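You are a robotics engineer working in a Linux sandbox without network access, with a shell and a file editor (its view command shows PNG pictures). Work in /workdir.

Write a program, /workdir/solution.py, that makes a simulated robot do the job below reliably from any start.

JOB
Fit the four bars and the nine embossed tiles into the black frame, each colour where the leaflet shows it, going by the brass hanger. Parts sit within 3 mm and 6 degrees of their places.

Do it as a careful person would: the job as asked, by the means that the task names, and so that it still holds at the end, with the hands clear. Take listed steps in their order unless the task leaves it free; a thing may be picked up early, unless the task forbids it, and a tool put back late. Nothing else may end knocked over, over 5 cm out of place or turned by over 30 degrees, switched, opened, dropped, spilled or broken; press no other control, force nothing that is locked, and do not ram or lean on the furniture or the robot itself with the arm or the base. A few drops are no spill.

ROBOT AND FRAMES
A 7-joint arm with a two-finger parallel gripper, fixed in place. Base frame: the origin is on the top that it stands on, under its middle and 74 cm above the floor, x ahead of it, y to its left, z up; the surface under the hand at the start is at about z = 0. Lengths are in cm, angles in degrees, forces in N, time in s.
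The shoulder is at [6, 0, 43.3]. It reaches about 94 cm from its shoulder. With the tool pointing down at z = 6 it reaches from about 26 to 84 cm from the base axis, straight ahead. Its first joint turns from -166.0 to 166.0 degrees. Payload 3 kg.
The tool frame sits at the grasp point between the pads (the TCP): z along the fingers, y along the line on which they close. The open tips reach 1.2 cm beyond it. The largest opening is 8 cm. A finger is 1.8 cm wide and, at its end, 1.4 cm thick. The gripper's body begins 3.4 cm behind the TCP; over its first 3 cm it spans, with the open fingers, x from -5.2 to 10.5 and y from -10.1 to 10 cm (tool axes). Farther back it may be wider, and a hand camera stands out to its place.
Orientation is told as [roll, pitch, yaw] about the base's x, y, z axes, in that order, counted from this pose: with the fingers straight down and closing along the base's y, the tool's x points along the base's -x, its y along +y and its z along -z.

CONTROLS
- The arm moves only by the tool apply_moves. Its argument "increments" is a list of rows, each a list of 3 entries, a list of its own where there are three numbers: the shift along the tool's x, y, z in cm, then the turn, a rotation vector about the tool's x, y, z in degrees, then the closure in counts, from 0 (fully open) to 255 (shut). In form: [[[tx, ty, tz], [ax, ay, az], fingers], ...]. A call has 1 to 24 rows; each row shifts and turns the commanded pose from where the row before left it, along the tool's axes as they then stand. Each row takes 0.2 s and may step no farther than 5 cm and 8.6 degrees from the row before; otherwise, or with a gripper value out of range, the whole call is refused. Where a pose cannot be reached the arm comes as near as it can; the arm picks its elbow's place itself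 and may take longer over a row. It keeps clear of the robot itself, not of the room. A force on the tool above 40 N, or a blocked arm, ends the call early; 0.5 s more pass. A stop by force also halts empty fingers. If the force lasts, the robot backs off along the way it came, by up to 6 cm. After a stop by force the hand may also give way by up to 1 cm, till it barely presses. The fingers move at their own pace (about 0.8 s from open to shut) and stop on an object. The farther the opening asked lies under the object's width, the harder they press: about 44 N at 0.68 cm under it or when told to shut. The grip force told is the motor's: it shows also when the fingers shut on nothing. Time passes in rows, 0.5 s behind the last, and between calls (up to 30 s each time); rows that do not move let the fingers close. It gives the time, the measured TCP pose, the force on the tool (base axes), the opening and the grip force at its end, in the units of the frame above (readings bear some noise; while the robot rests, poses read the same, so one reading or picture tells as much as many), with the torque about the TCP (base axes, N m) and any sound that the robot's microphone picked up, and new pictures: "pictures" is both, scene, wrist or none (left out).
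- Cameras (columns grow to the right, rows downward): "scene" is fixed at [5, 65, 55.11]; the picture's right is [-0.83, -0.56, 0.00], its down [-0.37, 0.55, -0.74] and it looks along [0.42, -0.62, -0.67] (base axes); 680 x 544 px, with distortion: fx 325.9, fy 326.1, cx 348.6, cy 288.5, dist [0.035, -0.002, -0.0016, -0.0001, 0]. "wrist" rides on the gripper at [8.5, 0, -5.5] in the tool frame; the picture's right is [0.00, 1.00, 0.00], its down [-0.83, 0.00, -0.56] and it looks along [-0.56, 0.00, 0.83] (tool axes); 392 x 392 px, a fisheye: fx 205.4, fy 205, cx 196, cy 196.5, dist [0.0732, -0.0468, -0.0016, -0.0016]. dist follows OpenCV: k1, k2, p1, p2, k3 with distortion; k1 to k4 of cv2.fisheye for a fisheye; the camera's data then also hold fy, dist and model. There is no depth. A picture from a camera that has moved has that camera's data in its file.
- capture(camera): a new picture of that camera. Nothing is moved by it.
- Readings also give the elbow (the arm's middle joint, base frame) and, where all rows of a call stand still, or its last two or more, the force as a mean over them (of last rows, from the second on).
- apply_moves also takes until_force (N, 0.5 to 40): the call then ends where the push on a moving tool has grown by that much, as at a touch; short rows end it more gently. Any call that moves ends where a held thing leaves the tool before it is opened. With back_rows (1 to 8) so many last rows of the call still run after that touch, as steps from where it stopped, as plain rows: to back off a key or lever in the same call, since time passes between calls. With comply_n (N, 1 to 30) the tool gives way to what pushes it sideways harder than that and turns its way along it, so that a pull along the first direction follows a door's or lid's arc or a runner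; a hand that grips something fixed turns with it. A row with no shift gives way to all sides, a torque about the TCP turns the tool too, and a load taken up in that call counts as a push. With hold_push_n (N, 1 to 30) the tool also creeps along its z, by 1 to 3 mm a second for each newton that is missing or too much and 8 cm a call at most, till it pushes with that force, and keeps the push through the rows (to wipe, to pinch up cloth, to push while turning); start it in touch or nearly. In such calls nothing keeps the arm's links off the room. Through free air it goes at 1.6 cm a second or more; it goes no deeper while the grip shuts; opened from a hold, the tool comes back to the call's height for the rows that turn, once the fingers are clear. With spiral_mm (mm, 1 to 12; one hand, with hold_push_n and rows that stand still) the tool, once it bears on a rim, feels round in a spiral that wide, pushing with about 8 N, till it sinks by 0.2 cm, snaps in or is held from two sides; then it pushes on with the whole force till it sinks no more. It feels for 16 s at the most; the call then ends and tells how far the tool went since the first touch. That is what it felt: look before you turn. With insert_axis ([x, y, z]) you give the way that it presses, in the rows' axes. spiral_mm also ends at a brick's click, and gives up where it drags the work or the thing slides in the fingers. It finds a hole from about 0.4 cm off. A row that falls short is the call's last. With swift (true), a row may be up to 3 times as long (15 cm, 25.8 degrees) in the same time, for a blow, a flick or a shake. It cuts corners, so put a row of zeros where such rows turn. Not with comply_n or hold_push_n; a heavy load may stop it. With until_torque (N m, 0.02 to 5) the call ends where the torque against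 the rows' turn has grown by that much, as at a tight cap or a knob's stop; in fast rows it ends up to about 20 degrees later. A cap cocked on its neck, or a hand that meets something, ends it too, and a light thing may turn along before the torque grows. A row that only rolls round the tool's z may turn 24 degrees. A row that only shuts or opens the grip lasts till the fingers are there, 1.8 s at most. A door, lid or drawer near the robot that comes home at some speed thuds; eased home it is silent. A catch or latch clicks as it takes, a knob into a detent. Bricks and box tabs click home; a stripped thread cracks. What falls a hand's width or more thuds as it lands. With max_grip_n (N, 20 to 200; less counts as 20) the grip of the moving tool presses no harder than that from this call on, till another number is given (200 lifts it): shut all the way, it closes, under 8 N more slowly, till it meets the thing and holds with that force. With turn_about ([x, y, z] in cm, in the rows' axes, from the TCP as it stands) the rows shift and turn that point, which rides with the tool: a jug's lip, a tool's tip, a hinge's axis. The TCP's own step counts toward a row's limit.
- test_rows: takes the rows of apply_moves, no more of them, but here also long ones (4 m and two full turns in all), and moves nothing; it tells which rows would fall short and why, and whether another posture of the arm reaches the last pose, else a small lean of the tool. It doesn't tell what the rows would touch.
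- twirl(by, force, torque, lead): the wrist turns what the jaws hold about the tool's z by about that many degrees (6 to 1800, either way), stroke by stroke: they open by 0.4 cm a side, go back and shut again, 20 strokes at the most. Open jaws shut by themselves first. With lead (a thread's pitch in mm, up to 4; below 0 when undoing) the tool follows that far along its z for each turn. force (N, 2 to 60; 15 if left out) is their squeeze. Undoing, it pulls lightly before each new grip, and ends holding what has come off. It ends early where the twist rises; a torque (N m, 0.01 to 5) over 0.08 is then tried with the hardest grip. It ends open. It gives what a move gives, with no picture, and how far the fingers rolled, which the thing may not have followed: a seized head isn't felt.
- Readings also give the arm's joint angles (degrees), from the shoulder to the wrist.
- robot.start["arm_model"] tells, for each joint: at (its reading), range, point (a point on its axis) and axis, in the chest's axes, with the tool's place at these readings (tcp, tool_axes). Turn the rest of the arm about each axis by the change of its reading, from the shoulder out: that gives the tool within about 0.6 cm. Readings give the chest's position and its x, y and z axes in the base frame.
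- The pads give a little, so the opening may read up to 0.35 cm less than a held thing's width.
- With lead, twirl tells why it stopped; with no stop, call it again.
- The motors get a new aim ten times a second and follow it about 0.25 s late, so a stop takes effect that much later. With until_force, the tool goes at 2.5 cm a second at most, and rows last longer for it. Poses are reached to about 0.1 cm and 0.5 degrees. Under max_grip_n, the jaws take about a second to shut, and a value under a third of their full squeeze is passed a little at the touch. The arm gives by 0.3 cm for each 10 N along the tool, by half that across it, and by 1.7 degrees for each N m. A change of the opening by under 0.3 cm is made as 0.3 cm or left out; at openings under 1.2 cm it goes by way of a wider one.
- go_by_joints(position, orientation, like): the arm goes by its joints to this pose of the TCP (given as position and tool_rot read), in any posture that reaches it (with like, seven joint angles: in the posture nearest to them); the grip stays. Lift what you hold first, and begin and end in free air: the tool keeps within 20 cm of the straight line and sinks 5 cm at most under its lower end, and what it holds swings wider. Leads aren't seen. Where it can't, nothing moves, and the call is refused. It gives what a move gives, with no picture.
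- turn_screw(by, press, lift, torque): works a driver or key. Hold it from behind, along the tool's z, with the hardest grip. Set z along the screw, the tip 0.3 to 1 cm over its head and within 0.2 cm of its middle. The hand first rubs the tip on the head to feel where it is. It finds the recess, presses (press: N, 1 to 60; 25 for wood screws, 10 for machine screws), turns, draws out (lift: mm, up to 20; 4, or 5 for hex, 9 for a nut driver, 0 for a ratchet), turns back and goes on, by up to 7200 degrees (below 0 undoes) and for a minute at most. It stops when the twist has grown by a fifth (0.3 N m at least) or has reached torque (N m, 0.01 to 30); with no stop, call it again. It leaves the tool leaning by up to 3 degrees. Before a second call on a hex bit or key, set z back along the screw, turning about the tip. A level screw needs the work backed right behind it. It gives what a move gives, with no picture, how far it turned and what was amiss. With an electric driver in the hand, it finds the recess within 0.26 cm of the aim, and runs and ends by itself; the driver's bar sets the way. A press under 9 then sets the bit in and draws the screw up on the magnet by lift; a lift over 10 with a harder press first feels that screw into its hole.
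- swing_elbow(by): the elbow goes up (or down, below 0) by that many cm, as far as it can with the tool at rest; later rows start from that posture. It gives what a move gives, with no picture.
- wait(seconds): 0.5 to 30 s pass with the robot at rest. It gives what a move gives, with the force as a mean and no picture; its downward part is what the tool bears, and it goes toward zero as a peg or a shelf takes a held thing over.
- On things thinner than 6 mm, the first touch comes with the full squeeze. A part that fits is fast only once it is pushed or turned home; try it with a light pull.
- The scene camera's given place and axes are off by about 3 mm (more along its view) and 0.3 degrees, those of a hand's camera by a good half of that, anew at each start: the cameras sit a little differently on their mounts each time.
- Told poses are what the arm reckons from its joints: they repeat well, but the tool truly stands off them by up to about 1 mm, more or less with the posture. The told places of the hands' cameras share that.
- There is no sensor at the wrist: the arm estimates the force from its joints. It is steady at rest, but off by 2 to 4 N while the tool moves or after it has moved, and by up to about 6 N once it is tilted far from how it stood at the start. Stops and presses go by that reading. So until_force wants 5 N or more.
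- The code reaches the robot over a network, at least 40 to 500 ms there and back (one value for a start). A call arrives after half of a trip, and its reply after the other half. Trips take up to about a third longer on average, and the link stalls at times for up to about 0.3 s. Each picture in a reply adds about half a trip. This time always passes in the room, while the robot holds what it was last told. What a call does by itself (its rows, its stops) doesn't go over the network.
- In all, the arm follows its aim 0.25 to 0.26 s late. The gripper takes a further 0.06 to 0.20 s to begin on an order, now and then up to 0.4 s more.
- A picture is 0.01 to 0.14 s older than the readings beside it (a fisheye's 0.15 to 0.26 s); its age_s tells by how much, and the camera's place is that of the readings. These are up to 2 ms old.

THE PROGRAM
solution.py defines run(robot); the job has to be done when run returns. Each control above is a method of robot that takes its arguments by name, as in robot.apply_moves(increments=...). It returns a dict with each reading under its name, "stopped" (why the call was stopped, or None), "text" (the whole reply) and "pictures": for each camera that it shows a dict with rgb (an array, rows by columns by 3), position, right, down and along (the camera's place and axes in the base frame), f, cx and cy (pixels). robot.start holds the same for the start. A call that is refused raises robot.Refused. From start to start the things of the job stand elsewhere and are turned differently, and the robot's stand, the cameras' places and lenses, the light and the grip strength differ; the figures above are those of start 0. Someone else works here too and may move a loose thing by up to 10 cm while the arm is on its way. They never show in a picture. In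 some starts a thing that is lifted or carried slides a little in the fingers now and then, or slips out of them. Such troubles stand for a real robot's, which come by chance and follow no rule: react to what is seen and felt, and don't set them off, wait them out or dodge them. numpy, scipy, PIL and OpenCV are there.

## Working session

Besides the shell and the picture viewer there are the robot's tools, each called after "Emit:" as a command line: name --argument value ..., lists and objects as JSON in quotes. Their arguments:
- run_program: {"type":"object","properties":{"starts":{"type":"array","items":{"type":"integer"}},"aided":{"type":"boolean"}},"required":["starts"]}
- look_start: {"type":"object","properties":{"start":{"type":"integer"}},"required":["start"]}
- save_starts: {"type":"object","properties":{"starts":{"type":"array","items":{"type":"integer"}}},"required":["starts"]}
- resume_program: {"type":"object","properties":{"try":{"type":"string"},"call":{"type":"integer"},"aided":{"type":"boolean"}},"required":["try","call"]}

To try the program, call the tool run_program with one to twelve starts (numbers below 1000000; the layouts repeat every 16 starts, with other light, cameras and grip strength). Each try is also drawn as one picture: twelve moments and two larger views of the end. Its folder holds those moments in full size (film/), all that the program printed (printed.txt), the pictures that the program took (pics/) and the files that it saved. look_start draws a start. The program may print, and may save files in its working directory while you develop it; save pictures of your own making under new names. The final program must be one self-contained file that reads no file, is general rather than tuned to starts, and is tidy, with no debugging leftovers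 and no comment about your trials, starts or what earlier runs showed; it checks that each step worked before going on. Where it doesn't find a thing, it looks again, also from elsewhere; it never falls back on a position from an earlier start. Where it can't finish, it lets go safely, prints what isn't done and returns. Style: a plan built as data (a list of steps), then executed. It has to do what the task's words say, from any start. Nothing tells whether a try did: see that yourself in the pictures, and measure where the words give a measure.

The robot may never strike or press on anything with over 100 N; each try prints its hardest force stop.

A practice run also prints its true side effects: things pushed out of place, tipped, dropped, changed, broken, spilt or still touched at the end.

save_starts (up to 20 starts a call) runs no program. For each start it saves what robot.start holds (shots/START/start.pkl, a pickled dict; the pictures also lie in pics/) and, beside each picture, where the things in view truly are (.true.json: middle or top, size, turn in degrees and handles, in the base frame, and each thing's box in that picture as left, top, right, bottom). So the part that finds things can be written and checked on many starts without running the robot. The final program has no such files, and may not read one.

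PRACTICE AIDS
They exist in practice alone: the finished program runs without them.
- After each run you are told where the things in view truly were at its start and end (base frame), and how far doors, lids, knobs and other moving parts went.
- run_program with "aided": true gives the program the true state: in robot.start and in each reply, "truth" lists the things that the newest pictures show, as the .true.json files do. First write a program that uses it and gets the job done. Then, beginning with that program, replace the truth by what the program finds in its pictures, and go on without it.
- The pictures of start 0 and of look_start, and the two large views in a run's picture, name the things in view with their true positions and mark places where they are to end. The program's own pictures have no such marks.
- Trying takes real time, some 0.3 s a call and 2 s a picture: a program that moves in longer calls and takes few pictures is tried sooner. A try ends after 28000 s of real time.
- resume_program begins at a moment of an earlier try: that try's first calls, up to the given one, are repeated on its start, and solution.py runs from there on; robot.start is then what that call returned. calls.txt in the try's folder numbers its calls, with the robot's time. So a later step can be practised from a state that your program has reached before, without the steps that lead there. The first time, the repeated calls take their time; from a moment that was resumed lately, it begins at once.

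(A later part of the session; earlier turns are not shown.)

```bash
cd /workdir; cat src/a_geometry.py src/c_arm.py
```

```text
"""Builds the tile panel: four bars and nine tiles go into the frame as the leaflet shows.

Lengths are in cm, angles in degrees, poses are 4 x 4 matrices in the base frame.
"""
import copy
import heapq
import itertools
from collections.abc import Callable
from dataclasses import dataclass

import cv2
import numpy as np
from scipy.optimize import linear_sum_assignment
from scipy.spatial.transform import Rotation

# ---------------------------------------------------------------- poses

TOOL_DOWN = np.diag([-1.0, 1.0, -1.0, 1.0])


def pose(position=(0, 0, 0), turn=(0, 0, 0)):
    """A pose from a position and a rotation vector; both may be stacks."""
    position, turn = np.broadcast_arrays(np.asarray(position, float), np.asarray(turn, float))
    out = np.zeros(position.shape[:-1] + (4, 4))
    out[..., :3, :3] = Rotation.from_rotvec(np.radians(turn)).as_matrix()
    out[..., :3, 3] = position
    out[..., 3, 3] = 1
    return out


def spin(yaw):
    return pose(turn=(0, 0, yaw))


def inverse(T):
    return np.linalg.inv(T)


def carry(T, points):
    """Points given in the axes of T, seen from outside; T may be a stack."""
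    return points @ np.swapaxes(T[..., :3, :3], -1, -2) + T[..., None, :3, 3]


def offsets(T):
    """The six numbers that pose() would make T from."""
    return np.concatenate([T[..., :3, 3], Rotation.from_matrix(T[..., :3, :3]).as_rotvec(degrees=True)], -1)


def heading(T):
    return np.degrees(np.arctan2(T[1, 0], T[0, 0]))


def tilt(T):
    return np.degrees(np.arccos(np.clip(T[2, 2], -1, 1)))


def wrap(angle, period=360):
    return (angle + period / 2) % period - period / 2


def unit(vectors):
    return vectors / (np.linalg.norm(vectors, axis=-1, keepdims=True) + 1e-12)


def tool_pose(position, yaw=0.0, pitch=0.0):
    return pose(position, (0, 0, yaw)) @ pose(turn=(0, pitch, 0)) @ TOOL_DOWN


def raised(T, height):
    return pose((0, 0, height)) @ T


def moved_to(T, x=None, z=None):
    return pose((0 if x is None else x - T[0, 3], 0, 0 if z is None else z - T[2, 3])) @ T


def levelled(T):
    return pose(T[:3, 3], (0, 0, heading(T)))


def apart(a, b):
    return np.linalg.norm(a[:3, 3] - b[:3, 3])


def alike(a, b):
    return apart(a, b) < 1 and np.linalg.norm(offsets(inverse(a) @ b)[3:]) < 7


def backed(T, distance):
    """A tool pose drawn back along its fingers."""
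    return T @ pose((0, 0, -distance))


# ---------------------------------------------------------------- shapes

class Shape:
    """A solid made of boxes, with sample points along its edges; a crown on top takes room but shows no edges."""

    def __init__(self, boxes, spacing=0.25, crown=0.0):
        self.boxes = self.bulk = np.sort(np.array(boxes, float), axis=1)
        samples = {}
        for box, axis, sides in itertools.product(self.boxes, range(3), itertools.product((0, 1), repeat=2)):
            others = [i for i in range(3) if i != axis]
            count = max(2, round((box[1, axis] - box[0, axis]) / spacing))
            points = np.zeros((count, 3))
            points[:, axis] = np.linspace(*box[:, axis], 2 * count + 1)[1::2]
            points[:, others] = box[sides, others]
            normals = np.eye(3)[others] * (2 * np.array(sides)[:, None] - 1)
            filled = sum(self.distance(points + 0.01 * np.array(signs) @ normals) < 0
                         for signs in itertools.product((-1, 1), repeat=2))
            for point in points[filled == 1]:
                samples[tuple(point.round(2))] = [point, np.eye(3)[axis], *normals]
        self.points, self.tangents, *self.normals = np.array(list(samples.values())).swapaxes(0, 1)
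        self.bulk = self.boxes + [(0, 0, 0), (0, 0, crown)]
        self.low, self.high = self.bulk[:, 0].min(0), self.bulk[:, 1].max(0)
        self.corners = np.array(list(itertools.product(*zip(self.low, self.high))))

    def distance(self, points):
        """How far the points lie outside; below 0 inside."""
        over = np.maximum(self.bulk[:, 0] - points[:, None], points[:, None] - self.bulk[:, 1])
        return (np.linalg.norm(np.maximum(over, 0), axis=-1) + np.minimum(over.max(-1), 0)).min(1)

    def cast(self, origin, rays):
        """How far each ray goes till it meets the solid, and a number for the face it meets."""
        ends = (self.boxes[None] - origin) / np.where(np.abs(rays) < 1e-9, 1e-9, rays)[:, None, None]
        enter, leave = ends.min(2), ends.max(2).min(-1)
        depth = enter.max(-1)
        depth[(depth >= leave) | (depth < 0)] = np.inf
        rows, box = np.arange(len(rays)), depth.argmin(1)
        axis = enter[rows, box].argmax(-1)
        level = self.boxes[box, (rays[rows, axis] < 0).astype(int), axis]
        return depth[rows, box], 3 * np.round(20 * level) + axis


def block(x, y, z):
    """A box from a range, or a half size, along each axis."""
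    return np.array([(-side, side) if np.isscalar(side) else side for side in (x, y, z)], float).T


PITCH = 5.4          # from cell to cell; the bars lie half way between
FLOOR, RIM = 0.6, 1.8
ON_EDGE = pose((0.45, 0, 0.6), (0, -21, 0))      # from a tile's place to how it lies with one edge caught on a wall
FLIPPED = pose(turn=(180, 0, 0))
BOARD = 0.8          # height of the boards that the loose parts lie on

TILE = Shape([block(2, 2, (-1.1, 1.0))], crown=0.1)
TILE_FACES = [Shape([box]) for box in (block(2, 2, (0.98, 1.0)), block(2, 2, (-1.1, -1.08)))] + [
    Shape([carry(spin(90 * side), block((1.98, 2), 2, (-1.1, 1.0))).round(3)]) for side in range(4)]
DARK_BAR = Shape([block(8.15, 0.6, (-0.6, 0))]
                 + [block(x, 0.6, (0, 0.6)) for x in ((-8.15, -3.35), 2.05, (3.35, 8.15))])
PALE_BAR = Shape(DARK_BAR.boxes * (1, 1, -1))
PALE_FACE = Shape([block(8.15, 0.6, (0.58, 0.6))])
WALL = [block((8.2, 8.9), 8.9, (FLOOR, RIM))] + [
    block((7.5, 8.2), y, (FLOOR, RIM)) for y in ((-8.2, -3.35), 2.05, (3.35, 8.2))]
FRAME_WALLS = Shape([carry(spin(90 * side), box).round(3) for side in range(4) for box in WALL], 0.35)
HANGER = block((8.9, 10.2), 0.9, (1.2, 1.45))
FRAME = Shape([block(8.9, 8.9, (0, FLOOR)), HANGER, *FRAME_WALLS.boxes], 0.35)
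LEAFLET = Shape([block((0, 0.2), 21, (0, 30))], 1.0)
LEAFLET_LEAN = 29
LEAFLET_BULK = Shape([block((0, 15), 21, (0, 30))], 10)
STAND = Shape([block((-20, 14.9), (-13.8, 21.8), (5.2, 10.3)), block((-10, 13.4), 8, (10, 50))], 5)
FOOT_RADIUS = 10.0   # the arm keeps its hand this far from the axis of its first joint
HAND = Shape([block(2.1, 10.1, (-5.5, -3.4)), block(3.1, 10.1, (-10, -5.5)), block((-5.2, 0), 2.6, (-10, -5.4)),
              block(5.2, 5.2, (-28, -10)), block((3, 8), 0.6, (-10.5, -7))], 0.8)
HAND_POINTS = np.concatenate([HAND.points, carry(pose((8.5, 0, -5.5), (0, -34, 0)),
                                                 Shape([block(1.5, 1.5, (-3, 0))], 0.5).points)])
FINGER = Shape([block(0.95, (0, 1.4), (-0.6, 1.2)), block(1.05, (0, 2.0), (-1.5, -0.6)),
                block(1.05, (0, 2.6), (-3.4, -1.5))], 0.2)


@dataclass(eq=False)
class Thing:
    kind: str
    shape: Shape
    pose: np.ndarray = None
    slot: np.ndarray = None     # once a part is fitted: its pose in the frame's axes

    @property
    def name(self):
        return {FRAME: "frame", LEAFLET: "leaflet", TILE: f"{self.kind} tile"}.get(self.shape, f"{self.kind} bar")

    @property
    def width(self):
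        return 2 * self.shape.high[1]

    @property
    def figure(self):
        """What stands out of it in a picture: a pale bar's sides are dim, and the frame's floor is like the table."""
        return {PALE_BAR: PALE_FACE, FRAME: FRAME_WALLS}.get(self.shape, self.shape)

    @property
    def tumbled(self):
        return tilt(self.pose) > 50

    @property
    def turns(self):
        """The turns that leave it looking the same."""
        return [spin(yaw) for yaw in range(0, 360, 90 if self.shape in (TILE, FRAME) else 180)]

    def underside(self, T):
        """The height of its lowest corner at a pose."""
        return carry(T, self.shape.corners)[:, 2].min()

    def turned_like(self, T, model):
        return max((T @ turn for turn in self.turns), key=lambda turned: turned[:3, 0] @ model[:3, 0])


class Failed(Exception):
    """Something did not work out; the message says what."""


def finger_poses(tool, opening):
    return [tool @ spin(yaw) @ pose((0, opening / 2, 0)) for yaw in (0, 180)]


# ---------------------------------------------------------------- the arm

SHOULDER = np.array([6.0, 0.0, 43.3])
YAW_MIDDLE = 45      # the middle of the wrist's range, counted from the way the arm points
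FULL_OPENING = 8.0


def radii(points):
    return np.linalg.norm((points - SHOULDER)[..., :2], axis=-1)


def azimuth(T):
    x, y, _ = T[:3, 3] - SHOULDER
    return np.degrees(np.arctan2(y, x))


def cramp(T):
    """By how much the wrist comes nearer to the shoulder than the elbow likes."""
    wrist = backed(T, 20.7)[:3, 3] - SHOULDER
    inward = np.cross(T[:3, 2], np.cross(wrist * (1, 1, 0), T[:3, 2]))
    return max(0.0, 22 - np.linalg.norm(wrist - 8.8 * unit(inward)))


def yaw_and_lean(T):
    """Splits a tool pose's turn into a yaw that the wrist can wind to and the lean that is left."""
    turn = Rotation.from_matrix((T @ TOOL_DOWN)[:3, :3])
    yaw = 2 * np.degrees(np.arctan2(*turn.as_quat()[2:]))
    middle = azimuth(T) + YAW_MIDDLE
    return middle + wrap(yaw - middle), offsets(spin(-yaw) @ T @ TOOL_DOWN)[3:]


def between(start, end, step=4.5, turn=8.0):
    """Tool poses on a straight line after start, up to end."""
    (yaw0, lean0), (yaw1, lean1) = yaw_and_lean(start), yaw_and_lean(end)
    shift = end[:3, 3] - start[:3, 3]
    count = int(max(np.linalg.norm(shift) / step, (abs(yaw1 - yaw0) + np.linalg.norm(lean1 - lean0)) / turn)) + 1
    return [pose(start[:3, 3] + t * shift, (0, 0, yaw0 + t * (yaw1 - yaw0)))
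            @ pose(turn=lean0 + t * (lean1 - lean0)) @ TOOL_DOWN for t in np.arange(1, count + 1) / count]


def along(stops, **pace):
    return [T for start, end in zip(stops, stops[1:]) for T in between(start, end, **pace)]


class Linkage:
    """The arm's joints. Postures come in stacks, each a row of seven angles."""

    END_MARGINS = np.array([10, 10, 90, 1.3, 80, 4, 8])

    def __init__(self, start):
        model, chest = start["arm_model"], np.array(start["chest position"])
        self.known, (self.low, self.high) = np.array(model["at"]), np.transpose(model["range"])
        self.points, self.axes = (model["point"] + chest)[:, None], unit(np.array(model["axis"]))[:, None]
        turn = Rotation.from_matrix(np.transpose(model["tool_axes"]))
        self.tool = pose(model["tcp"] + chest, turn.as_rotvec(degrees=True))
        self.twists = np.zeros((7, 4, 4))
        self.twists[:, :3, :3] = np.cross(np.eye(3), self.axes)
        self.twists[:, :3, 3] = np.cross(self.points, self.axes)[:, 0]

    def lay_out(self, postures):
        """For each posture: the tool's pose, and a point on each joint's axis and its direction."""
        change = np.radians(postures - self.known)[..., None, None]
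        turns = np.eye(4) + np.sin(change) * self.twists + (1 - np.cos(change)) * self.twists @ self.twists
        chain = np.stack(list(itertools.accumulate(turns.swapaxes(0, 1), np.matmul)), 1)
        axes = self.axes @ chain[..., :3, :3].swapaxes(-1, -2)
        return chain[:, -1] @ self.tool, carry(chain, self.points)[:, :, 0], axes[:, :, 0]

    def slopes(self, postures):
        """The tool's poses, and how they shift and turn with each joint."""
        tools, points, axes = self.lay_out(postures)
        shifts = np.radians(np.cross(axes, tools[:, None, :3, 3] - points))
        return tools, np.concatenate([shifts, axes], -1).swapaxes(1, 2)

    def follow(self, postures, poses):
        """The postures at each of the poses, if the arm gets from one to the next by the least joint motion."""
        for T in poses:
            for _ in range(2):
                tools, slopes = self.slopes(postures)
                misses = np.hstack([(T - tools)[:, :3, 3], offsets(T @ inverse(tools))[:, 3:]])
                postures = postures + (np.linalg.pinv(slopes) @ misses[..., None])[..., 0]
            yield postures

    def swivelled(self, posture, by):
        """Postures that differ from one by so many degrees, with the tool staying about where it is."""
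        idle = np.linalg.svd(self.slopes(posture[None])[1][0])[2][-1]
        return posture + np.outer(by, idle * np.sign(idle[2]))

    def plain(self, T, swivel):
        """The posture for a tool pose with the elbow high, or swivelled from there to one side."""
        way = azimuth(T)
        postures = np.array([[way, 10, 0, 150, 0, 20, way - yaw_and_lean(T)[0]]])
        *_, postures = self.follow(postures, between(self.lay_out(postures)[0][0], T))
        for _ in range(6):
            postures = next(self.follow(self.swivelled(postures[0], [swivel / 6]), [T]))
        return postures[0]

    def ease(self, postures):
        """By how many degrees the joints keep off their ends, beyond a margin."""
        return (np.minimum(postures - self.low, self.high - postures) - self.END_MARGINS).min()

    def knuckles(self, postures):
        """The middles of the balls that stand for the elbow, and of those for the wrist."""
        _, points, axes = self.lay_out(postures)
        return [np.concatenate([points[:, joint] + aside * axes[:, joint] for aside in asides])
                for joint, asides in ((3, (-5.5, 5.5)), (5, (0, 7.5)))]


class Arm:
    """Moves the tool to poses in the base frame and keeps the last readings."""

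    def __init__(self, robot, room):
        self.robot, self.room = robot, room     # room tells how near some points come to the walls and the leaflet
        self.reading = robot.start
        self.linkage = Linkage(robot.start)
        self.aim = self.tool
        self.asked = FULL_OPENING

    @property
    def tool(self):
        T = pose(self.reading["position"])
        T[:3, :3] = Rotation.from_euler("xyz", self.reading["tool_rot"], degrees=True).as_matrix()
        return T @ TOOL_DOWN

    @property
    def opening(self):
        return self.reading["opening"]

    @property
    def posture(self):
        return np.array(self.reading["joint angles"])

    @property
    def twisted(self):
        """Whether the elbow or the wrist has swung far to one side, from where less is in reach."""
        return abs(self.posture[2]) > 25 or abs(self.posture[4]) > 45

    def holds(self, part):
        return abs(self.opening - part.width + 0.1) < 0.35

    def rows(self, poses):
        closure = int(round(255 * (1 - self.asked / FULL_OPENING)))
        steps = [offsets(inverse(a) @ b).tolist() for a, b in zip([self.aim] + poses, poses)]
        return [[step[:3], step[3:], closure] for step in steps]

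    def link_room(self, postures):
        """The room that elbow and wrist have beyond their margins, from the walls, the arm's foot and the table."""
        elbows, wrists = self.linkage.knuckles(postures)
        return min(self.room(np.concatenate([elbows, wrists])) - 8, radii(wrists).min() - 14.5, wrists[:, 2].min() - 14)

    def at_ease(self, stops, slack=0.0):
        """Whether the joints will keep off their ends and the links off the room, or at least get no nearer."""
        poses = along([self.aim, *stops])
        doubt = min(len(poses) / 3, 7)
        forecast = self.linkage.follow(self.linkage.swivelled(self.posture, (-doubt, 0, doubt)), [self.aim, *poses])
        spares = (np.array([self.linkage.ease(postures), self.link_room(postures)]) for postures in forecast)
        least = np.minimum(next(spares) - 0.2, -slack)
        return all((spare >= least).all() for spare in spares)

    def reaches(self, stops, slack=0.0):
        """Whether the stops are well within reach: at the edge of it, the arm may throw its elbow sideways."""
        if not self.at_ease(stops, slack):
            return False
        nearer = [pose((0.4 * slack - 0.7) * (unit((T[:3, 3] - SHOULDER) * (1, 1, 0)) + (0, 0, 1))) @ T for T in stops]
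        try:
            answer = self.robot.test_rows(increments=self.rows(along([self.aim, *nearer], step=25, turn=60)))
        except self.robot.Refused:
            return False
        return "fall short" not in answer["text"]

    def imagined(self, T, swivel):
        """The arm as it would stand after a swing to T, for forecasts only."""
        other = copy.copy(self)
        other.aim, other.reading = T, {"joint angles": self.linkage.plain(T, swivel)}
        other.reaches = other.at_ease
        return other

    def move(self, *stops, step=4.5, turn=8.0, rest=0, picture=False, **guards):
        """Goes through the stops and rests for some rows; tells whether it got there."""
        poses = along([self.aim, *stops], step=step, turn=turn)
        poses += (poses[-1:] or [self.aim]) * rest
        size = 14 if step > 4 else 24
        while poses:
            batch, poses = poses[:size], poses[size:]
            extra = {"pictures": "wrist"} if picture and not poses else {}
            self.reading = self.robot.apply_moves(increments=self.rows(batch), **guards, **extra)
            self.aim = batch[-1]
            if self.reading["stopped"] or "out of reach" in self.reading["text"]:
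                self.aim = self.tool
                return False
            if poses and not self.at_ease(poses[:size], 1.3):
                note("off the forecast", np.round(self.posture))  # dev
                return False
        if apart(self.aim, self.tool) > 0.2:
            self.aim = self.tool
        return True

    def grip(self, opening):
        self.asked = opening
        self.move(rest=1)
        self.move(rest=2)

    def swing(self, goal, swivel, passable):
        """Goes by the joints to the plain posture at the goal, if all on the way is passable; tells whether it did."""
        postures = np.linspace(self.posture, self.linkage.plain(goal, swivel), 30)
        if (self.link_room(postures) < min(self.link_room(postures[:1]) - 0.2, 0)
                or not all(map(passable, self.linkage.lay_out(postures)[0]))):
            return False
        turn = Rotation.from_matrix((goal @ TOOL_DOWN)[:3, :3]).as_euler("xyz", degrees=True)
        try:
            self.reading = self.robot.go_by_joints(position=goal[:3, 3].tolist(), orientation=turn.tolist(),
                                                   like=postures[-1].tolist())
        except self.robot.Refused:
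            return False
        self.aim = self.tool
        return not self.reading["stopped"]
```

```bash
cd /workdir; cat src/b_vision.py
```

```text
# ---------------------------------------------------------------- pictures

HUES = {"red": (0, 13, 13, 0.5), "orange": (26, 13, 13, 0.66), "yellow": (50, 13, 15, 0.6), "green": (106, 22, 35, 0.4),
        "teal": (182, 22, 42, 0.42), "blue": (227, 22, 30, 0.42), "purple": (270, 22, 52, 0.33),
        "pink": (327, 22, 42, 0.28)}      # hue, its range on a tile's face and on its shaded sides, least saturation
COLOURS = [*HUES, "silver"]


def above(values, level, softness):
    return np.clip(0.5 + (values - level) / (2 * softness), 0, 1)


def blur(image, width):
    return cv2.GaussianBlur(image, (0, 0), width)


def sample(image, pixels):
    """The image's values at any stack of (column, row) places."""
    pixels = np.asarray(pixels, np.float32)
    flat = np.resize(pixels, (-(-pixels.size // 2048), 1024, 2))
    values = cv2.remap(image, flat, None, cv2.INTER_LINEAR).reshape((-1,) + image.shape[2:])
    return values[:pixels.size // 2].reshape(pixels.shape[:-1] + image.shape[2:])


def grid(xs, ys, z=0.0):
    return np.stack(np.broadcast_arrays(np.asarray(xs)[:, None], np.asarray(ys)[None], z), -1)


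class Camera:
    """What is learnt about the hand camera in a run: its colour cast and the error of its told place."""

    def __init__(self):
        self.white = np.ones(3, np.float32)
        self.error = np.zeros(6)

    def balance(self, views):
        """Takes the brightest neutral area, the leaflet's paper, for white."""
        pixels = np.concatenate([view.raw[view.clear > 0] for view in views])
        least = pixels.min(1)
        self.white = np.median(pixels[least >= np.percentile(least, 98.5)], 0)


class View:
    """One fisheye picture of the hand camera."""

    def __init__(self, camera, picture, tool, opening):
        self.camera, self.tool = camera, tool
        self.raw = picture["rgb"].astype(np.float32) / 255
        self.linear = self.raw ** 1.8
        self.unlined = cv2.morphologyEx(self.linear, cv2.MORPH_CLOSE, np.ones((3, 3)))      # without engraved lines
        self.told = pose(picture["position"])
        axes = np.transpose([picture[name] for name in ("right", "down", "along")])
        self.told[:3, :3] = Rotation.from_matrix(axes).as_matrix()
        self.focal = np.array([picture["f"], picture["fy"]])
        self.middle = np.array([picture["cx"], picture["cy"]])
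        self.angles = np.linspace(0, 1.3, 600)
        self.radii = self.angles * np.polyval([*picture["dist"][3::-1], 1], self.angles ** 2)
        self.clear = self.free_pixels(opening)
        self.maps = {}

    @property
    def pose(self):
        return self.told @ pose(*self.camera.error.reshape(2, 3))

    def project(self, points, camera_pose=None):
        T = self.pose if camera_pose is None else camera_pose
        seen = (points - T[:3, 3]) @ T[:3, :3]
        aside = np.hypot(seen[..., 0], seen[..., 1]) + 1e-9
        radius = np.interp(np.arctan2(aside, seen[..., 2]), self.angles, self.radii, right=9)
        return seen[..., :2] * (radius / aside)[..., None] * self.focal + self.middle

    def rays(self, pixels):
        aside = (pixels - self.middle) / self.focal
        angle = np.interp(np.linalg.norm(aside, axis=-1, keepdims=True), self.radii, self.angles)
        return np.concatenate([unit(aside) * np.sin(angle), np.cos(angle)], -1) @ self.pose[:3, :3].T

    def cast(self, solids, pixels):
        """For each pixel: how far off the nearest of the (shape, pose) solids is, and which face of which."""
        rays, eye = self.rays(pixels).reshape(-1, 3), self.pose[:3, 3]
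        depth, face = np.full(len(rays), np.inf), np.full(len(rays), -1.0)
        for number, (shape, T) in enumerate(solids, 1):
            far, which = shape.cast((eye - T[:3, 3]) @ T[:3, :3], rays @ T[:3, :3])
            face = np.where(far < depth, 10000 * number + which, face)
            depth = np.minimum(far, depth)
        return depth.reshape(pixels.shape[:-1]), face.reshape(pixels.shape[:-1])

    def free_pixels(self, opening):
        """1 where the picture shows the room, 0 on the hand and outside the lens's circle."""
        rows, columns = self.raw.shape[:2]
        pixels = grid(np.arange(0.5, rows, 2), np.arange(0.5, columns, 2))[..., 1::-1]
        hand = [(HAND, self.tool)] + [(FINGER, T) for T in finger_poses(self.tool, opening)]
        in_circle = np.linalg.norm((pixels - self.middle) / self.focal, axis=-1) < 1.03
        free = np.isinf(self.cast(hand, pixels)[0]) & in_circle
        free = cv2.resize(free.astype(np.float32), (columns, rows), interpolation=cv2.INTER_NEAREST)
        return cv2.erode(free, np.ones((5, 5)), borderValue=0)

    def shows(self, pixels):
        return sample(self.clear, pixels) > 0.99

    def likeness(self, kind, shaded=False):
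        """For each pixel, from 0 to 1: how much it looks like that kind of thing."""
        if (kind, shaded) not in self.maps:
            rgb = blur(self.raw, 0.7) / self.camera.white
            hue, saturation, value = cv2.split(cv2.cvtColor(rgb, cv2.COLOR_RGB2HSV))
            if kind in HUES:
                middle, *ranges, least = HUES[kind]
                like = above(-np.abs(wrap(hue - middle)), -ranges[shaded], 4) * above(saturation, least, 0.06)
            elif kind == "silver":
                grain = blur(np.abs(np.log((value + 0.05) / (blur(value, 2) + 0.05))), 2.5)
                embossed = 0.4 + 0.6 * above(grain, 0.025, 0.012)
                like = above(-saturation, -0.14, 0.04) * above(value, 0.33, 0.08) * embossed
            elif kind == "grey":
                like = above(-saturation, -0.2, 0.08)
            elif kind == "paper":
                like = above(-saturation, -0.1, 0.05) * above(value, 0.6, 0.1)
            elif kind == "wood":
                like = above(-np.abs(hue - 35), -16, 4) * above(saturation, 0.16, 0.04)
            elif kind == "pale":
                like = above(np.log(rgb[..., 0] + rgb[..., 1] + 0.1), 0.4, 0.5)
            else:
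                like = above(-np.log(value + 0.05), 0.7, 0.6)
                if kind == "dark":      # these bars are reddish, unlike shadows
                    reddish = 0.3 + 0.7 * above(-np.abs(wrap(hue - 2)), -25, 5)
                    like = (0.3 + 0.7 * like) * above(-value, -0.6, 0.1) * reddish
            self.maps[kind, shaded] = like.astype(np.float32)
        return self.maps[kind, shaded]


# ---------------------------------------------------------------- finding things

FLAT_SPREAD = (1, 1, 0.01, 0.01, 0.01, 3)      # how far a pose may be off: x, y, z, then the turns about them
FRAME_SPREAD = (1, 1, 0.03, 0.1, 0.1, 5)
BAR_SPREAD = (1, 0.4, 0.3, 0.01, 4, 3)
LOOSE_SPREAD = {TILE: (0.5, 0.5, 0.4, 7, 7, 12), DARK_BAR: BAR_SPREAD, PALE_BAR: BAR_SPREAD}
HELD_SPREAD = (0.5, 0.05, 0.3, 0.7, 5, 0.5)
SEATED_SPREAD = (0.15, 0.15, 0.3, 3, 3, 2)


def table_ends(views):
    """How far to the right and to the left the table's wood is seen to reach; beyond that are the walls."""
    ys, wooden = np.arange(-70, 120, 0.5), []
    for view in views:
        pixels = view.project(grid(np.arange(26, 42), ys))
        red, _, blue = np.log(sample(blur(view.raw, 1), pixels) + 0.02).T
        warmth, seen = np.median(red - blue, 1), view.shows(pixels).mean(0) > 0.7
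        wooden.extend(ys[seen & (warmth > np.percentile(warmth[seen], 90) - 0.17)])
    return min(wooden), max(wooden)


def sweep(thing, views, searched, likely=()):
    """Contrasts and rough poses of a thing that lies flat, best first, from a top view of the searched ground.

    Near the likely places, a contrast counts twice."""
    cell, shape = 0.25, thing.shape
    origin, level, period, step = {FRAME: (0, 1.5, 90, 3), TILE: (BOARD + 1.1, 0, 90, 15),
                                   DARK_BAR: (BOARD + 0.6, -0.1, 180, 3), PALE_BAR: (BOARD + 0.6, 0.1, 180, 3)}[shape]
    ground = grid(np.arange(5, 66, cell), np.arange(-42, 88, cell), origin + level)
    total, weights = 0, 1e-9
    for view in views:
        pixels = view.project(ground)
        weight = view.shows(pixels) * (20 / np.linalg.norm(ground - view.pose[:3, 3], axis=-1)) ** 8
        total, weights = total + weight * sample(view.likeness(thing.kind), pixels), weights + weight
    top_view = (total / weights).astype(np.float32)
    span = np.arange(-13, 13.1, cell)
    scores = []
    for yaw in range(0, period, step):
        points = carry(spin(-yaw), grid(span, span, level).reshape(-1, 3))
        gap = shape.distance(points)
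        beside = (gap > 0.5) & (gap < 1.4)
        inside, left, right = [cv2.filter2D(top_view, -1, (mask / mask.sum()).reshape(len(span), -1))
                               for mask in (gap < 0, beside & (points[:, 1] > 0), beside & (points[:, 1] < 0))]
        scores.append(inside - np.maximum(left, right))
    best, yaws = np.max(scores, 0), np.argmax(scores, 0) * step
    best[(cv2.erode(weights, np.ones((9, 9))) < 1e-4) | ~searched(ground)] = 0
    best *= 1 + np.any([np.linalg.norm(ground[..., :2] - place, axis=-1) < 10 for place in likely], 0)
    peaks = np.argwhere((best > 0.08) & (best == cv2.dilate(best, np.ones((11, 11)))))
    return [(best[i, j], pose((*ground[i, j, :2], origin), (0, 0, yaws[i, j])))
            for i, j in sorted(peaks, key=lambda peak: -best[tuple(peak)])]


def outline_match(thing, poses, views, width):
    """For a stack of poses: the contrast across the thing's outline, and the share of the outline in sight."""
    shape = thing.figure
    if thing.kind in ("silver", "grey"):        # only its top shows: its sides mirror what lies round it
        shape = max(TILE_FACES, key=lambda face: unit(face.low + face.high) @ poses[0, 2, :3])
    pick = slice(None, None, -(-len(shape.points) // 160))
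    points, normals = shape.points[pick], [normal[pick] for normal in shape.normals]
    inner, outer = [carry(poses, points + side * width * sum(normals)) for side in (-1, 1)]
    total = seen = outline = 0
    for view in views:
        eye = carry(inverse(poses), view.pose[None, :3, 3])
        first, second = [((eye - points) * normal).sum(-1) > 0 for normal in normals]
        pixels = view.project(inner), view.project(outer)
        counted = (first != second) & view.shows(pixels[0]) & view.shows(pixels[1])
        likes, colours = [[sample(image, p) for p in pixels] for image in (view.likeness(thing.kind, True), view.raw)]
        step = np.minimum(np.linalg.norm(colours[0] - colours[1], axis=-1), 0.25)
        total += ((np.minimum(likes[0] - likes[1], 0.6) + 1.6 * step) * counted).sum(-1)
        seen, outline = seen + counted.sum(-1), outline + (first != second).sum(-1)
    return total / (seen + 0.1 * outline), seen / outline


def search(thing, views, guess, spread, widths=(0.55, 0.45, 0.35, 0.3, 0.25, 0.2, 0.15, 0.12), count=400):
    """The pose near a guess whose outline suits the pictures best, by ever narrower random trials."""
    random = np.random.default_rng(0)
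    spread = np.asarray(spread, float)
    middle, scatter = np.zeros(6), np.eye(6)
    for width in widths:
        trials = random.multivariate_normal(middle, scatter, count)
        poses = guess @ pose((trials * spread)[:, :3], (trials * spread)[:, 3:])
        merit = outline_match(thing, poses, views, width)[0] - 0.004 * (trials ** 2).sum(1)
        best = trials[np.argsort(-merit)[:30]]
        middle, scatter = best.mean(0), 1.3 * np.cov(best.T) + 0.002 * np.eye(6)
    return guess @ pose(*(middle * spread).reshape(2, 3))


def edge_marks(shape, T, view, solids, reach):
    """Edge samples that show free of other edges, and where, in which direction and how plainly they are found."""
    points = carry(T, shape.points)
    pixels = view.project(points)
    across = unit(view.project(points + 0.01 * shape.tangents @ T[:3, :3].T) - pixels)[:, ::-1] * (1, -1)
    numbers = np.flatnonzero(view.shows(pixels + 2 * across) & view.shows(pixels - 2 * across))
    if len(numbers):
        probes = pixels[numbers, None] + across[numbers, None] * np.array([-3, -0.05, 0.05, 3])[:, None]
        depth, face = view.cast([(shape, T)] + solids, probes)
        in_front = np.abs(depth[:, 1:3].min(1) - np.linalg.norm(points[numbers] - view.pose[:3, 3], axis=1)) < 0.4
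        own = np.round(face / 10000) == 1
        face = np.where((own[:, 1] != own[:, 2])[:, None] & own, 0, face)
        alone = (face[:, 0] == face[:, 1]) & (face[:, 1] != face[:, 2]) & (face[:, 2] == face[:, 3])
        numbers = numbers[in_front & alone]
    pixels, across = pixels[numbers], across[numbers]
    if not len(numbers):
        return shape.points[numbers], pixels, across, np.zeros(0)
    if shape is TILE:       # its face is patterned: the outermost step is the edge
        across *= np.sign(((pixels - view.project(carry(T, np.array([[0, 0, 1.0]])))) * across).sum(1, keepdims=True))
    shift, strength = find_steps(view.unlined if shape is TILE else view.linear, pixels, across, reach, shape is TILE)
    return shape.points[numbers], pixels + shift[:, None] * across, across, strength


def find_steps(image, pixels, across, reach, outermost):
    """How far across from each pixel the colour makes a step, and how plain the step is, from 0 to 1."""
    steps, rows = np.arange(-reach - 1.5, reach + 1.6, 0.5), np.arange(len(pixels))
    lines, ahead = pixels[:, None] + steps[:, None] * across[:, None], across[:, None, ::-1] * (-1, 1)
    profile = np.mean([sample(image, lines + shift * ahead) for shift in (-2, -1, 0, 1, 2)], 0)
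    slope = np.linalg.norm(profile[:, 4:] - profile[:, :-4], axis=-1)
    peaks = slope[:, 1:-1] * (slope[:, 1:-1] >= slope[:, :-2]) * (slope[:, 1:-1] > slope[:, 2:])
    merit = peaks * np.exp(-(steps[3:-3] / reach) ** 2)
    if outermost:
        farther = np.maximum.accumulate(peaks[:, :0:-1], axis=1)[:, ::-1]
        merit[:, :-1] *= np.where(farther > 0.3 * peaks[:, :-1], 0.1, 1)
    at = 1 + merit.argmax(1)
    before, peak, after = slope[rows, at - 1], slope[rows, at], slope[rows, at + 1]
    shift = steps[at + 2] + 0.25 * np.clip((after - before) / np.maximum(2 * peak - before - after, 1e-6), -1, 1)
    return shift, peaks.any(1) * np.clip(peak / (np.linalg.norm(profile[rows, at + 2], axis=-1) + 0.05) / 0.4, 0, 1)


def fit_edges(shape, start, views, prior, spread, solids=(), reaches=(4, 2.5, 2, 1.5), riders=(), camera_spread=None):
    """Moves a pose, and if asked the camera's error too, till the shape's edges lie on those in the pictures.
    Riders are parts that go along with it. Gives the pose and the share of the samples that found an edge close by."""
    camera = views[0].camera
    values = offsets(inverse(prior) @ start)
    if camera_spread:
        values, spread = np.r_[values, camera.error], [*spread, *camera_spread]

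    def marks_in(view, T):
        marks = [edge_marks(shape, T, view, [*solids, *((part.shape, T @ part.slot) for part in riders)], reach)]
        for part in riders:
            if part.shape is not TILE:      # tiles have too much play to tell
                others = [(other.shape, T @ other.slot) for other in riders if other is not part]
                points, *rest = edge_marks(part.figure, T @ part.slot, view, [(shape, T), *solids, *others], reach)
                marks.append((carry(part.slot, points), *rest))
        return [np.concatenate(column) for column in zip(*marks)]

    def misses(values):
        T = prior @ pose(values[:3], values[3:6])
        if camera_spread:
            camera.error = values[6:]
        return np.concatenate([((view.project(carry(T, points)) - found) * across).sum(1)
                               for view, (points, found, across, _) in zip(views, marks)])

    for reach in reaches:
        marks = [marks_in(view, prior @ pose(values[:3], values[3:6])) for view in views]
        strength = np.concatenate([mark[3] for mark in marks])
        miss = misses(values)
        slopes = np.array([(misses(values + step) - miss) / 0.01 for step in 0.01 * np.diag(spread)])
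        change = np.zeros(len(values))
        for leeway in np.geomspace(reach, reach / 5, 8):
            weighted = slopes * strength ** 2 / (1 + ((miss + change @ slopes) / leeway) ** 2)
            change = -np.linalg.solve(weighted @ slopes.T + 0.5 * np.eye(len(values)),
                                      weighted @ miss + 0.5 * values / spread)
        values = values + change * spread
        miss = misses(values)
    return prior @ pose(values[:3], values[3:6]), np.sum((np.abs(miss) < 0.8) & (strength > 0.25)) / (len(miss) + 5)


@dataclass
class Sighting:
    pose: np.ndarray
    grade: float        # from 0 to 1: how well the pictures bear it out


def best_of(sightings):
    return max(sightings, key=lambda sighting: sighting.grade, default=Sighting(None, 0))


def sight(thing, views, start, prior, spread, solids, favour=1.0):
    T, support = fit_edges(thing.figure, start, views, prior, spread, solids, (3, 2, 1.5))
    return Sighting(T, favour * support * outline_match(thing, T[None], views, 0.2)[0][0])


def sight_near(thing, views, guess, spread, solids):
    return best_of(sight(thing, views, start, guess, spread, solids)
                   for start in (guess, search(thing, views, guess, spread)))


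def sight_lying(part, views, guess, spread, solids):
    """A loose part near a guess: flat on the table, a board or another thing, or leaning from one on to the other."""
    shape, view = part.shape, min(views, key=lambda view: apart(view.pose, guess))

    def lowered(T, ground):
        ray = T[:3, 3] - view.pose[:3, 3]
        return pose(ray * (ground - part.underside(T)) / ray[2]) @ T

    def gap(T):
        return min([other.distance(carry(inverse(at) @ T, shape.points)).min()
                    for other, at in solids if apart(at, T) < 21], default=9)

    tops = tops_under(shape, guess, solids)
    free = [sight_near(part, views, start, spread, solids) for start in [guess, *(lowered(guess, top) for top in tops)]]
    sightings = [Sighting(seen.pose, seen.grade * (1.1 if gap(seen.pose) < 0.25 else 0.4)) for seen in free]
    T = best_of(free).pose
    wood = wood_share(part, T, view, solids)
    grounds = {0: np.interp(wood, (0.5, 0.92), (0.4, 1.1)), BOARD: np.interp(wood, (0.75, 0.95), (1.1, 0.5))}
    grounds.update(dict.fromkeys(tops, 1.1))
    rests = [(levelled(rough), ground, FLAT_SPREAD, favour) for ground, favour in grounds.items()
             for rough in ((T, guess) if shape is TILE else (T,))]
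    if shape is TILE:
        leans = [(T, tilt(T) > 8)]
        leans += [(levelled(T) @ turn @ pose(turn=(0, 12, 0)), 0.85 * (wood > 0.5)) for turn in part.turns]
    else:
        leans = [(levelled(T) @ pose(turn=(0, slope, 0)), 1) for slope in (-3.7, 3.7)]
    if 0.15 < wood < 0.96:
        rests += [(lean, 0, spread * (1, 1, 0.1, 0.5, 0.2, 1), favour) for lean, favour in leans]
    for rough, ground, leeway, favour in rests:
        if favour > 0.5:
            found = start = lowered(rough, ground)
            if shape is not TILE:
                found = search(part, views, start, np.multiply(leeway, 0.6), (0.4, 0.25, 0.15), 200)
            sightings.append(sight(part, views, found, start, leeway, solids, favour))
    DEBUG.append((wood, sightings))  # dev
    return best_of(Sighting(seen.pose, seen.grade * np.interp(gap(seen.pose), (-0.5, -0.25), (0.4, 1)))
                   for seen in sightings)


def sight_tumbled(part, views, guess, spread, solids):
    """A tile near a guess that may also stand on a side or lean steeply; which way round it is, this doesn't tell."""
    sightings = [sight_lying(part, views, levelled(guess), spread, solids)]
    for yaw, slope in [(yaw, 90) for yaw in range(0, 180, 30)] + [(yaw, 50) for yaw in range(0, 360, 45)]:
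        start = pose((*guess[:2, 3], 2.5), (0, 0, yaw)) @ pose(turn=(0, slope, 0))
        seen = sight_near(part, views, start, np.array((0.6, 0.8, 0.8, 12, 10, 5)), solids)
        sightings.append(Sighting(seen.pose, 0.9 * seen.grade))
    DEBUG.append(sightings)  # dev
    return best_of(sightings)


def embossing(T, views, solids):
    """How plainly the upper face of a tile at T is patterned; a middling value if no picture shows that face."""
    span = np.arange(-1.5, 1.51, 0.1)
    points = carry(T, grid(span, span, 1.0))
    values = []
    for view in views:
        pixels, eye = view.project(points), view.pose[:3, 3]
        hidden = view.cast(solids, pixels[::5, ::5])[0] < np.linalg.norm(points[::5, ::5] - eye, axis=-1)
        if unit(eye - T[:3, 3]) @ T[:3, 2] > 0.25 and view.shows(pixels).all() and not hidden.any():
            patch = np.log(sample(view.raw, pixels) + 0.1)
            values.append(np.abs(blur(patch, 1) - blur(patch, 4)).mean())
    return max(values, default=0.024 + 0.012 * abs(T[2, 2]))


def tops_under(shape, T, solids):
    """The heights at which the solids would bear a part that came down at T."""
    tops = set()
    for other, at in solids:
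        points = carry(inverse(at) @ T, shape.points)[:, None, :2]
        under = ((points > other.bulk[:, 0, :2]) & (points < other.bulk[:, 1, :2])).all(-1).any(0)
        tops.update(np.round((at[2, 3] + other.bulk[under, 1, 2]) / 0.2) * 0.2)
    return sorted(tops)


def wood_share(part, T, view, solids):
    """How much of the nearest ground that shows round a part is the bare table."""
    points = part.shape.points
    rings = np.array([carry(levelled(T), points + np.sign(points) * distance) for distance in (0.8, 1.5, 2.2)])
    pixels = view.project(rings * (1, 1, 0))
    bare = view.shows(pixels) & np.isinf(view.cast([(part.shape, T)] + solids, pixels)[0])
    return np.mean([0.6, *sample(view.likeness("wood"), pixels)[bare & (bare.cumsum(0) == 1)]])


def hanger_turn(T, views, scale=1.0, height=1.45):
    """The quarter turn that points the x axis of a frame at T to its hanger, or None where that is not plain."""
    angles = np.radians(np.arange(-100, 101, 10))
    ring = 0.6 * np.stack([np.cos(angles), np.sin(angles), 0 * angles], -1)
    rings = scale * (ring + grid([9.45], [0, -1.9, 1.9], height)[0, :, None])
    scores = []
    for side in range(4):
        contrasts = []
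        for view in views:
            pixels = view.project(carry(T @ spin(90 * side), rings))
            colours = np.log(sample(view.raw, pixels) + 0.05)
            _, green, blue = (colours[0] - colours[1:]).T
            if view.shows(pixels).all():
                contrasts.append(np.percentile((green - blue + 0.5 * np.abs(green)).min(1), 40))
        scores.append(np.mean(contrasts) if contrasts else 0)
    second, best = np.sort(scores)[-2:]
    note("hanger", np.array(scores))  # dev
    return spin(90 * np.argmax(scores)) if best > max(0.08, 2.5 * second) else None


def find_leaflet(leaflet, views):
    feet = pose(grid(np.arange(36, 64), np.arange(-15, 60, 1.5), 0.5).reshape(-1, 3))
    best, guess = 0, None
    for yaw in range(-20, 21, 4):
        poses = feet @ spin(yaw) @ pose(turn=(0, LEAFLET_LEAN, 0))
        merits = np.prod(outline_match(leaflet, poses, views, 0.8), 0)
        if merits.max() > best:
            best, guess = merits.max(), poses[merits.argmax()]
    if guess is None:
        return None
    spread = (0.7, 1.5, 0.3, 1, 2, 2)
    T, support = fit_edges(LEAFLET, search(leaflet, views, guess, spread), views, guess, spread)
    note("leaflet", offsets(T), support)  # dev
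    return T if support > 0.6 else None


def read_leaflet(T, view):
    """From the drawing "from above": the colour of each cell, and whether the pale bars run towards the hanger."""
    scale = 0.506
    span = np.linspace(-8.2, 8.2, 21)
    sides = np.concatenate([carry(spin(90 * side), grid([8.2, 9.6], span)) for side in range(4)], 1)
    corner = grid(np.arange(4, 9, 0.1), np.arange(-18, -12, 0.1)).reshape(-1, 3)
    drawings = T @ pose(turn=(0, -90, 0)) @ pose(corner)
    wall, paper = [sample(view.likeness("black"), view.project(carry(drawings, scale * line))).mean(1)
                   for line in sides]
    drawing = drawings[np.argmax(wall - paper)]
    turn = hanger_turn(drawing, [view], scale, 0)
    if turn is None or not view.shows(view.project(carry(drawing, scale * sides))).all():
        return None

    def looks(kind, points):
        return sample(view.likeness(kind), view.project(carry(drawing @ turn, scale * points))).mean()

    cells = list(itertools.product((1, 0, -1), repeat=2))
    patch = np.linspace(-1.2, 1.2, 7)
    likes = np.array([[looks(colour, grid(PITCH * row + patch, PITCH * column + patch)) for colour in COLOURS]
                      for row, column in cells])
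    chosen = linear_sum_assignment(likes, maximize=True)
    stripes = grid(span * 0.8, [-PITCH / 2, PITCH / 2])
    note("cells", likes[chosen], looks("pale", stripes), looks("pale", stripes[..., [1, 0, 2]]))  # dev
    if np.sort(likes[chosen])[1] < 0.3:
        return None
    return ({cells[cell]: COLOURS[colour] for cell, colour in zip(*chosen)},
            looks("pale", stripes) > looks("pale", stripes[..., [1, 0, 2]]))
```

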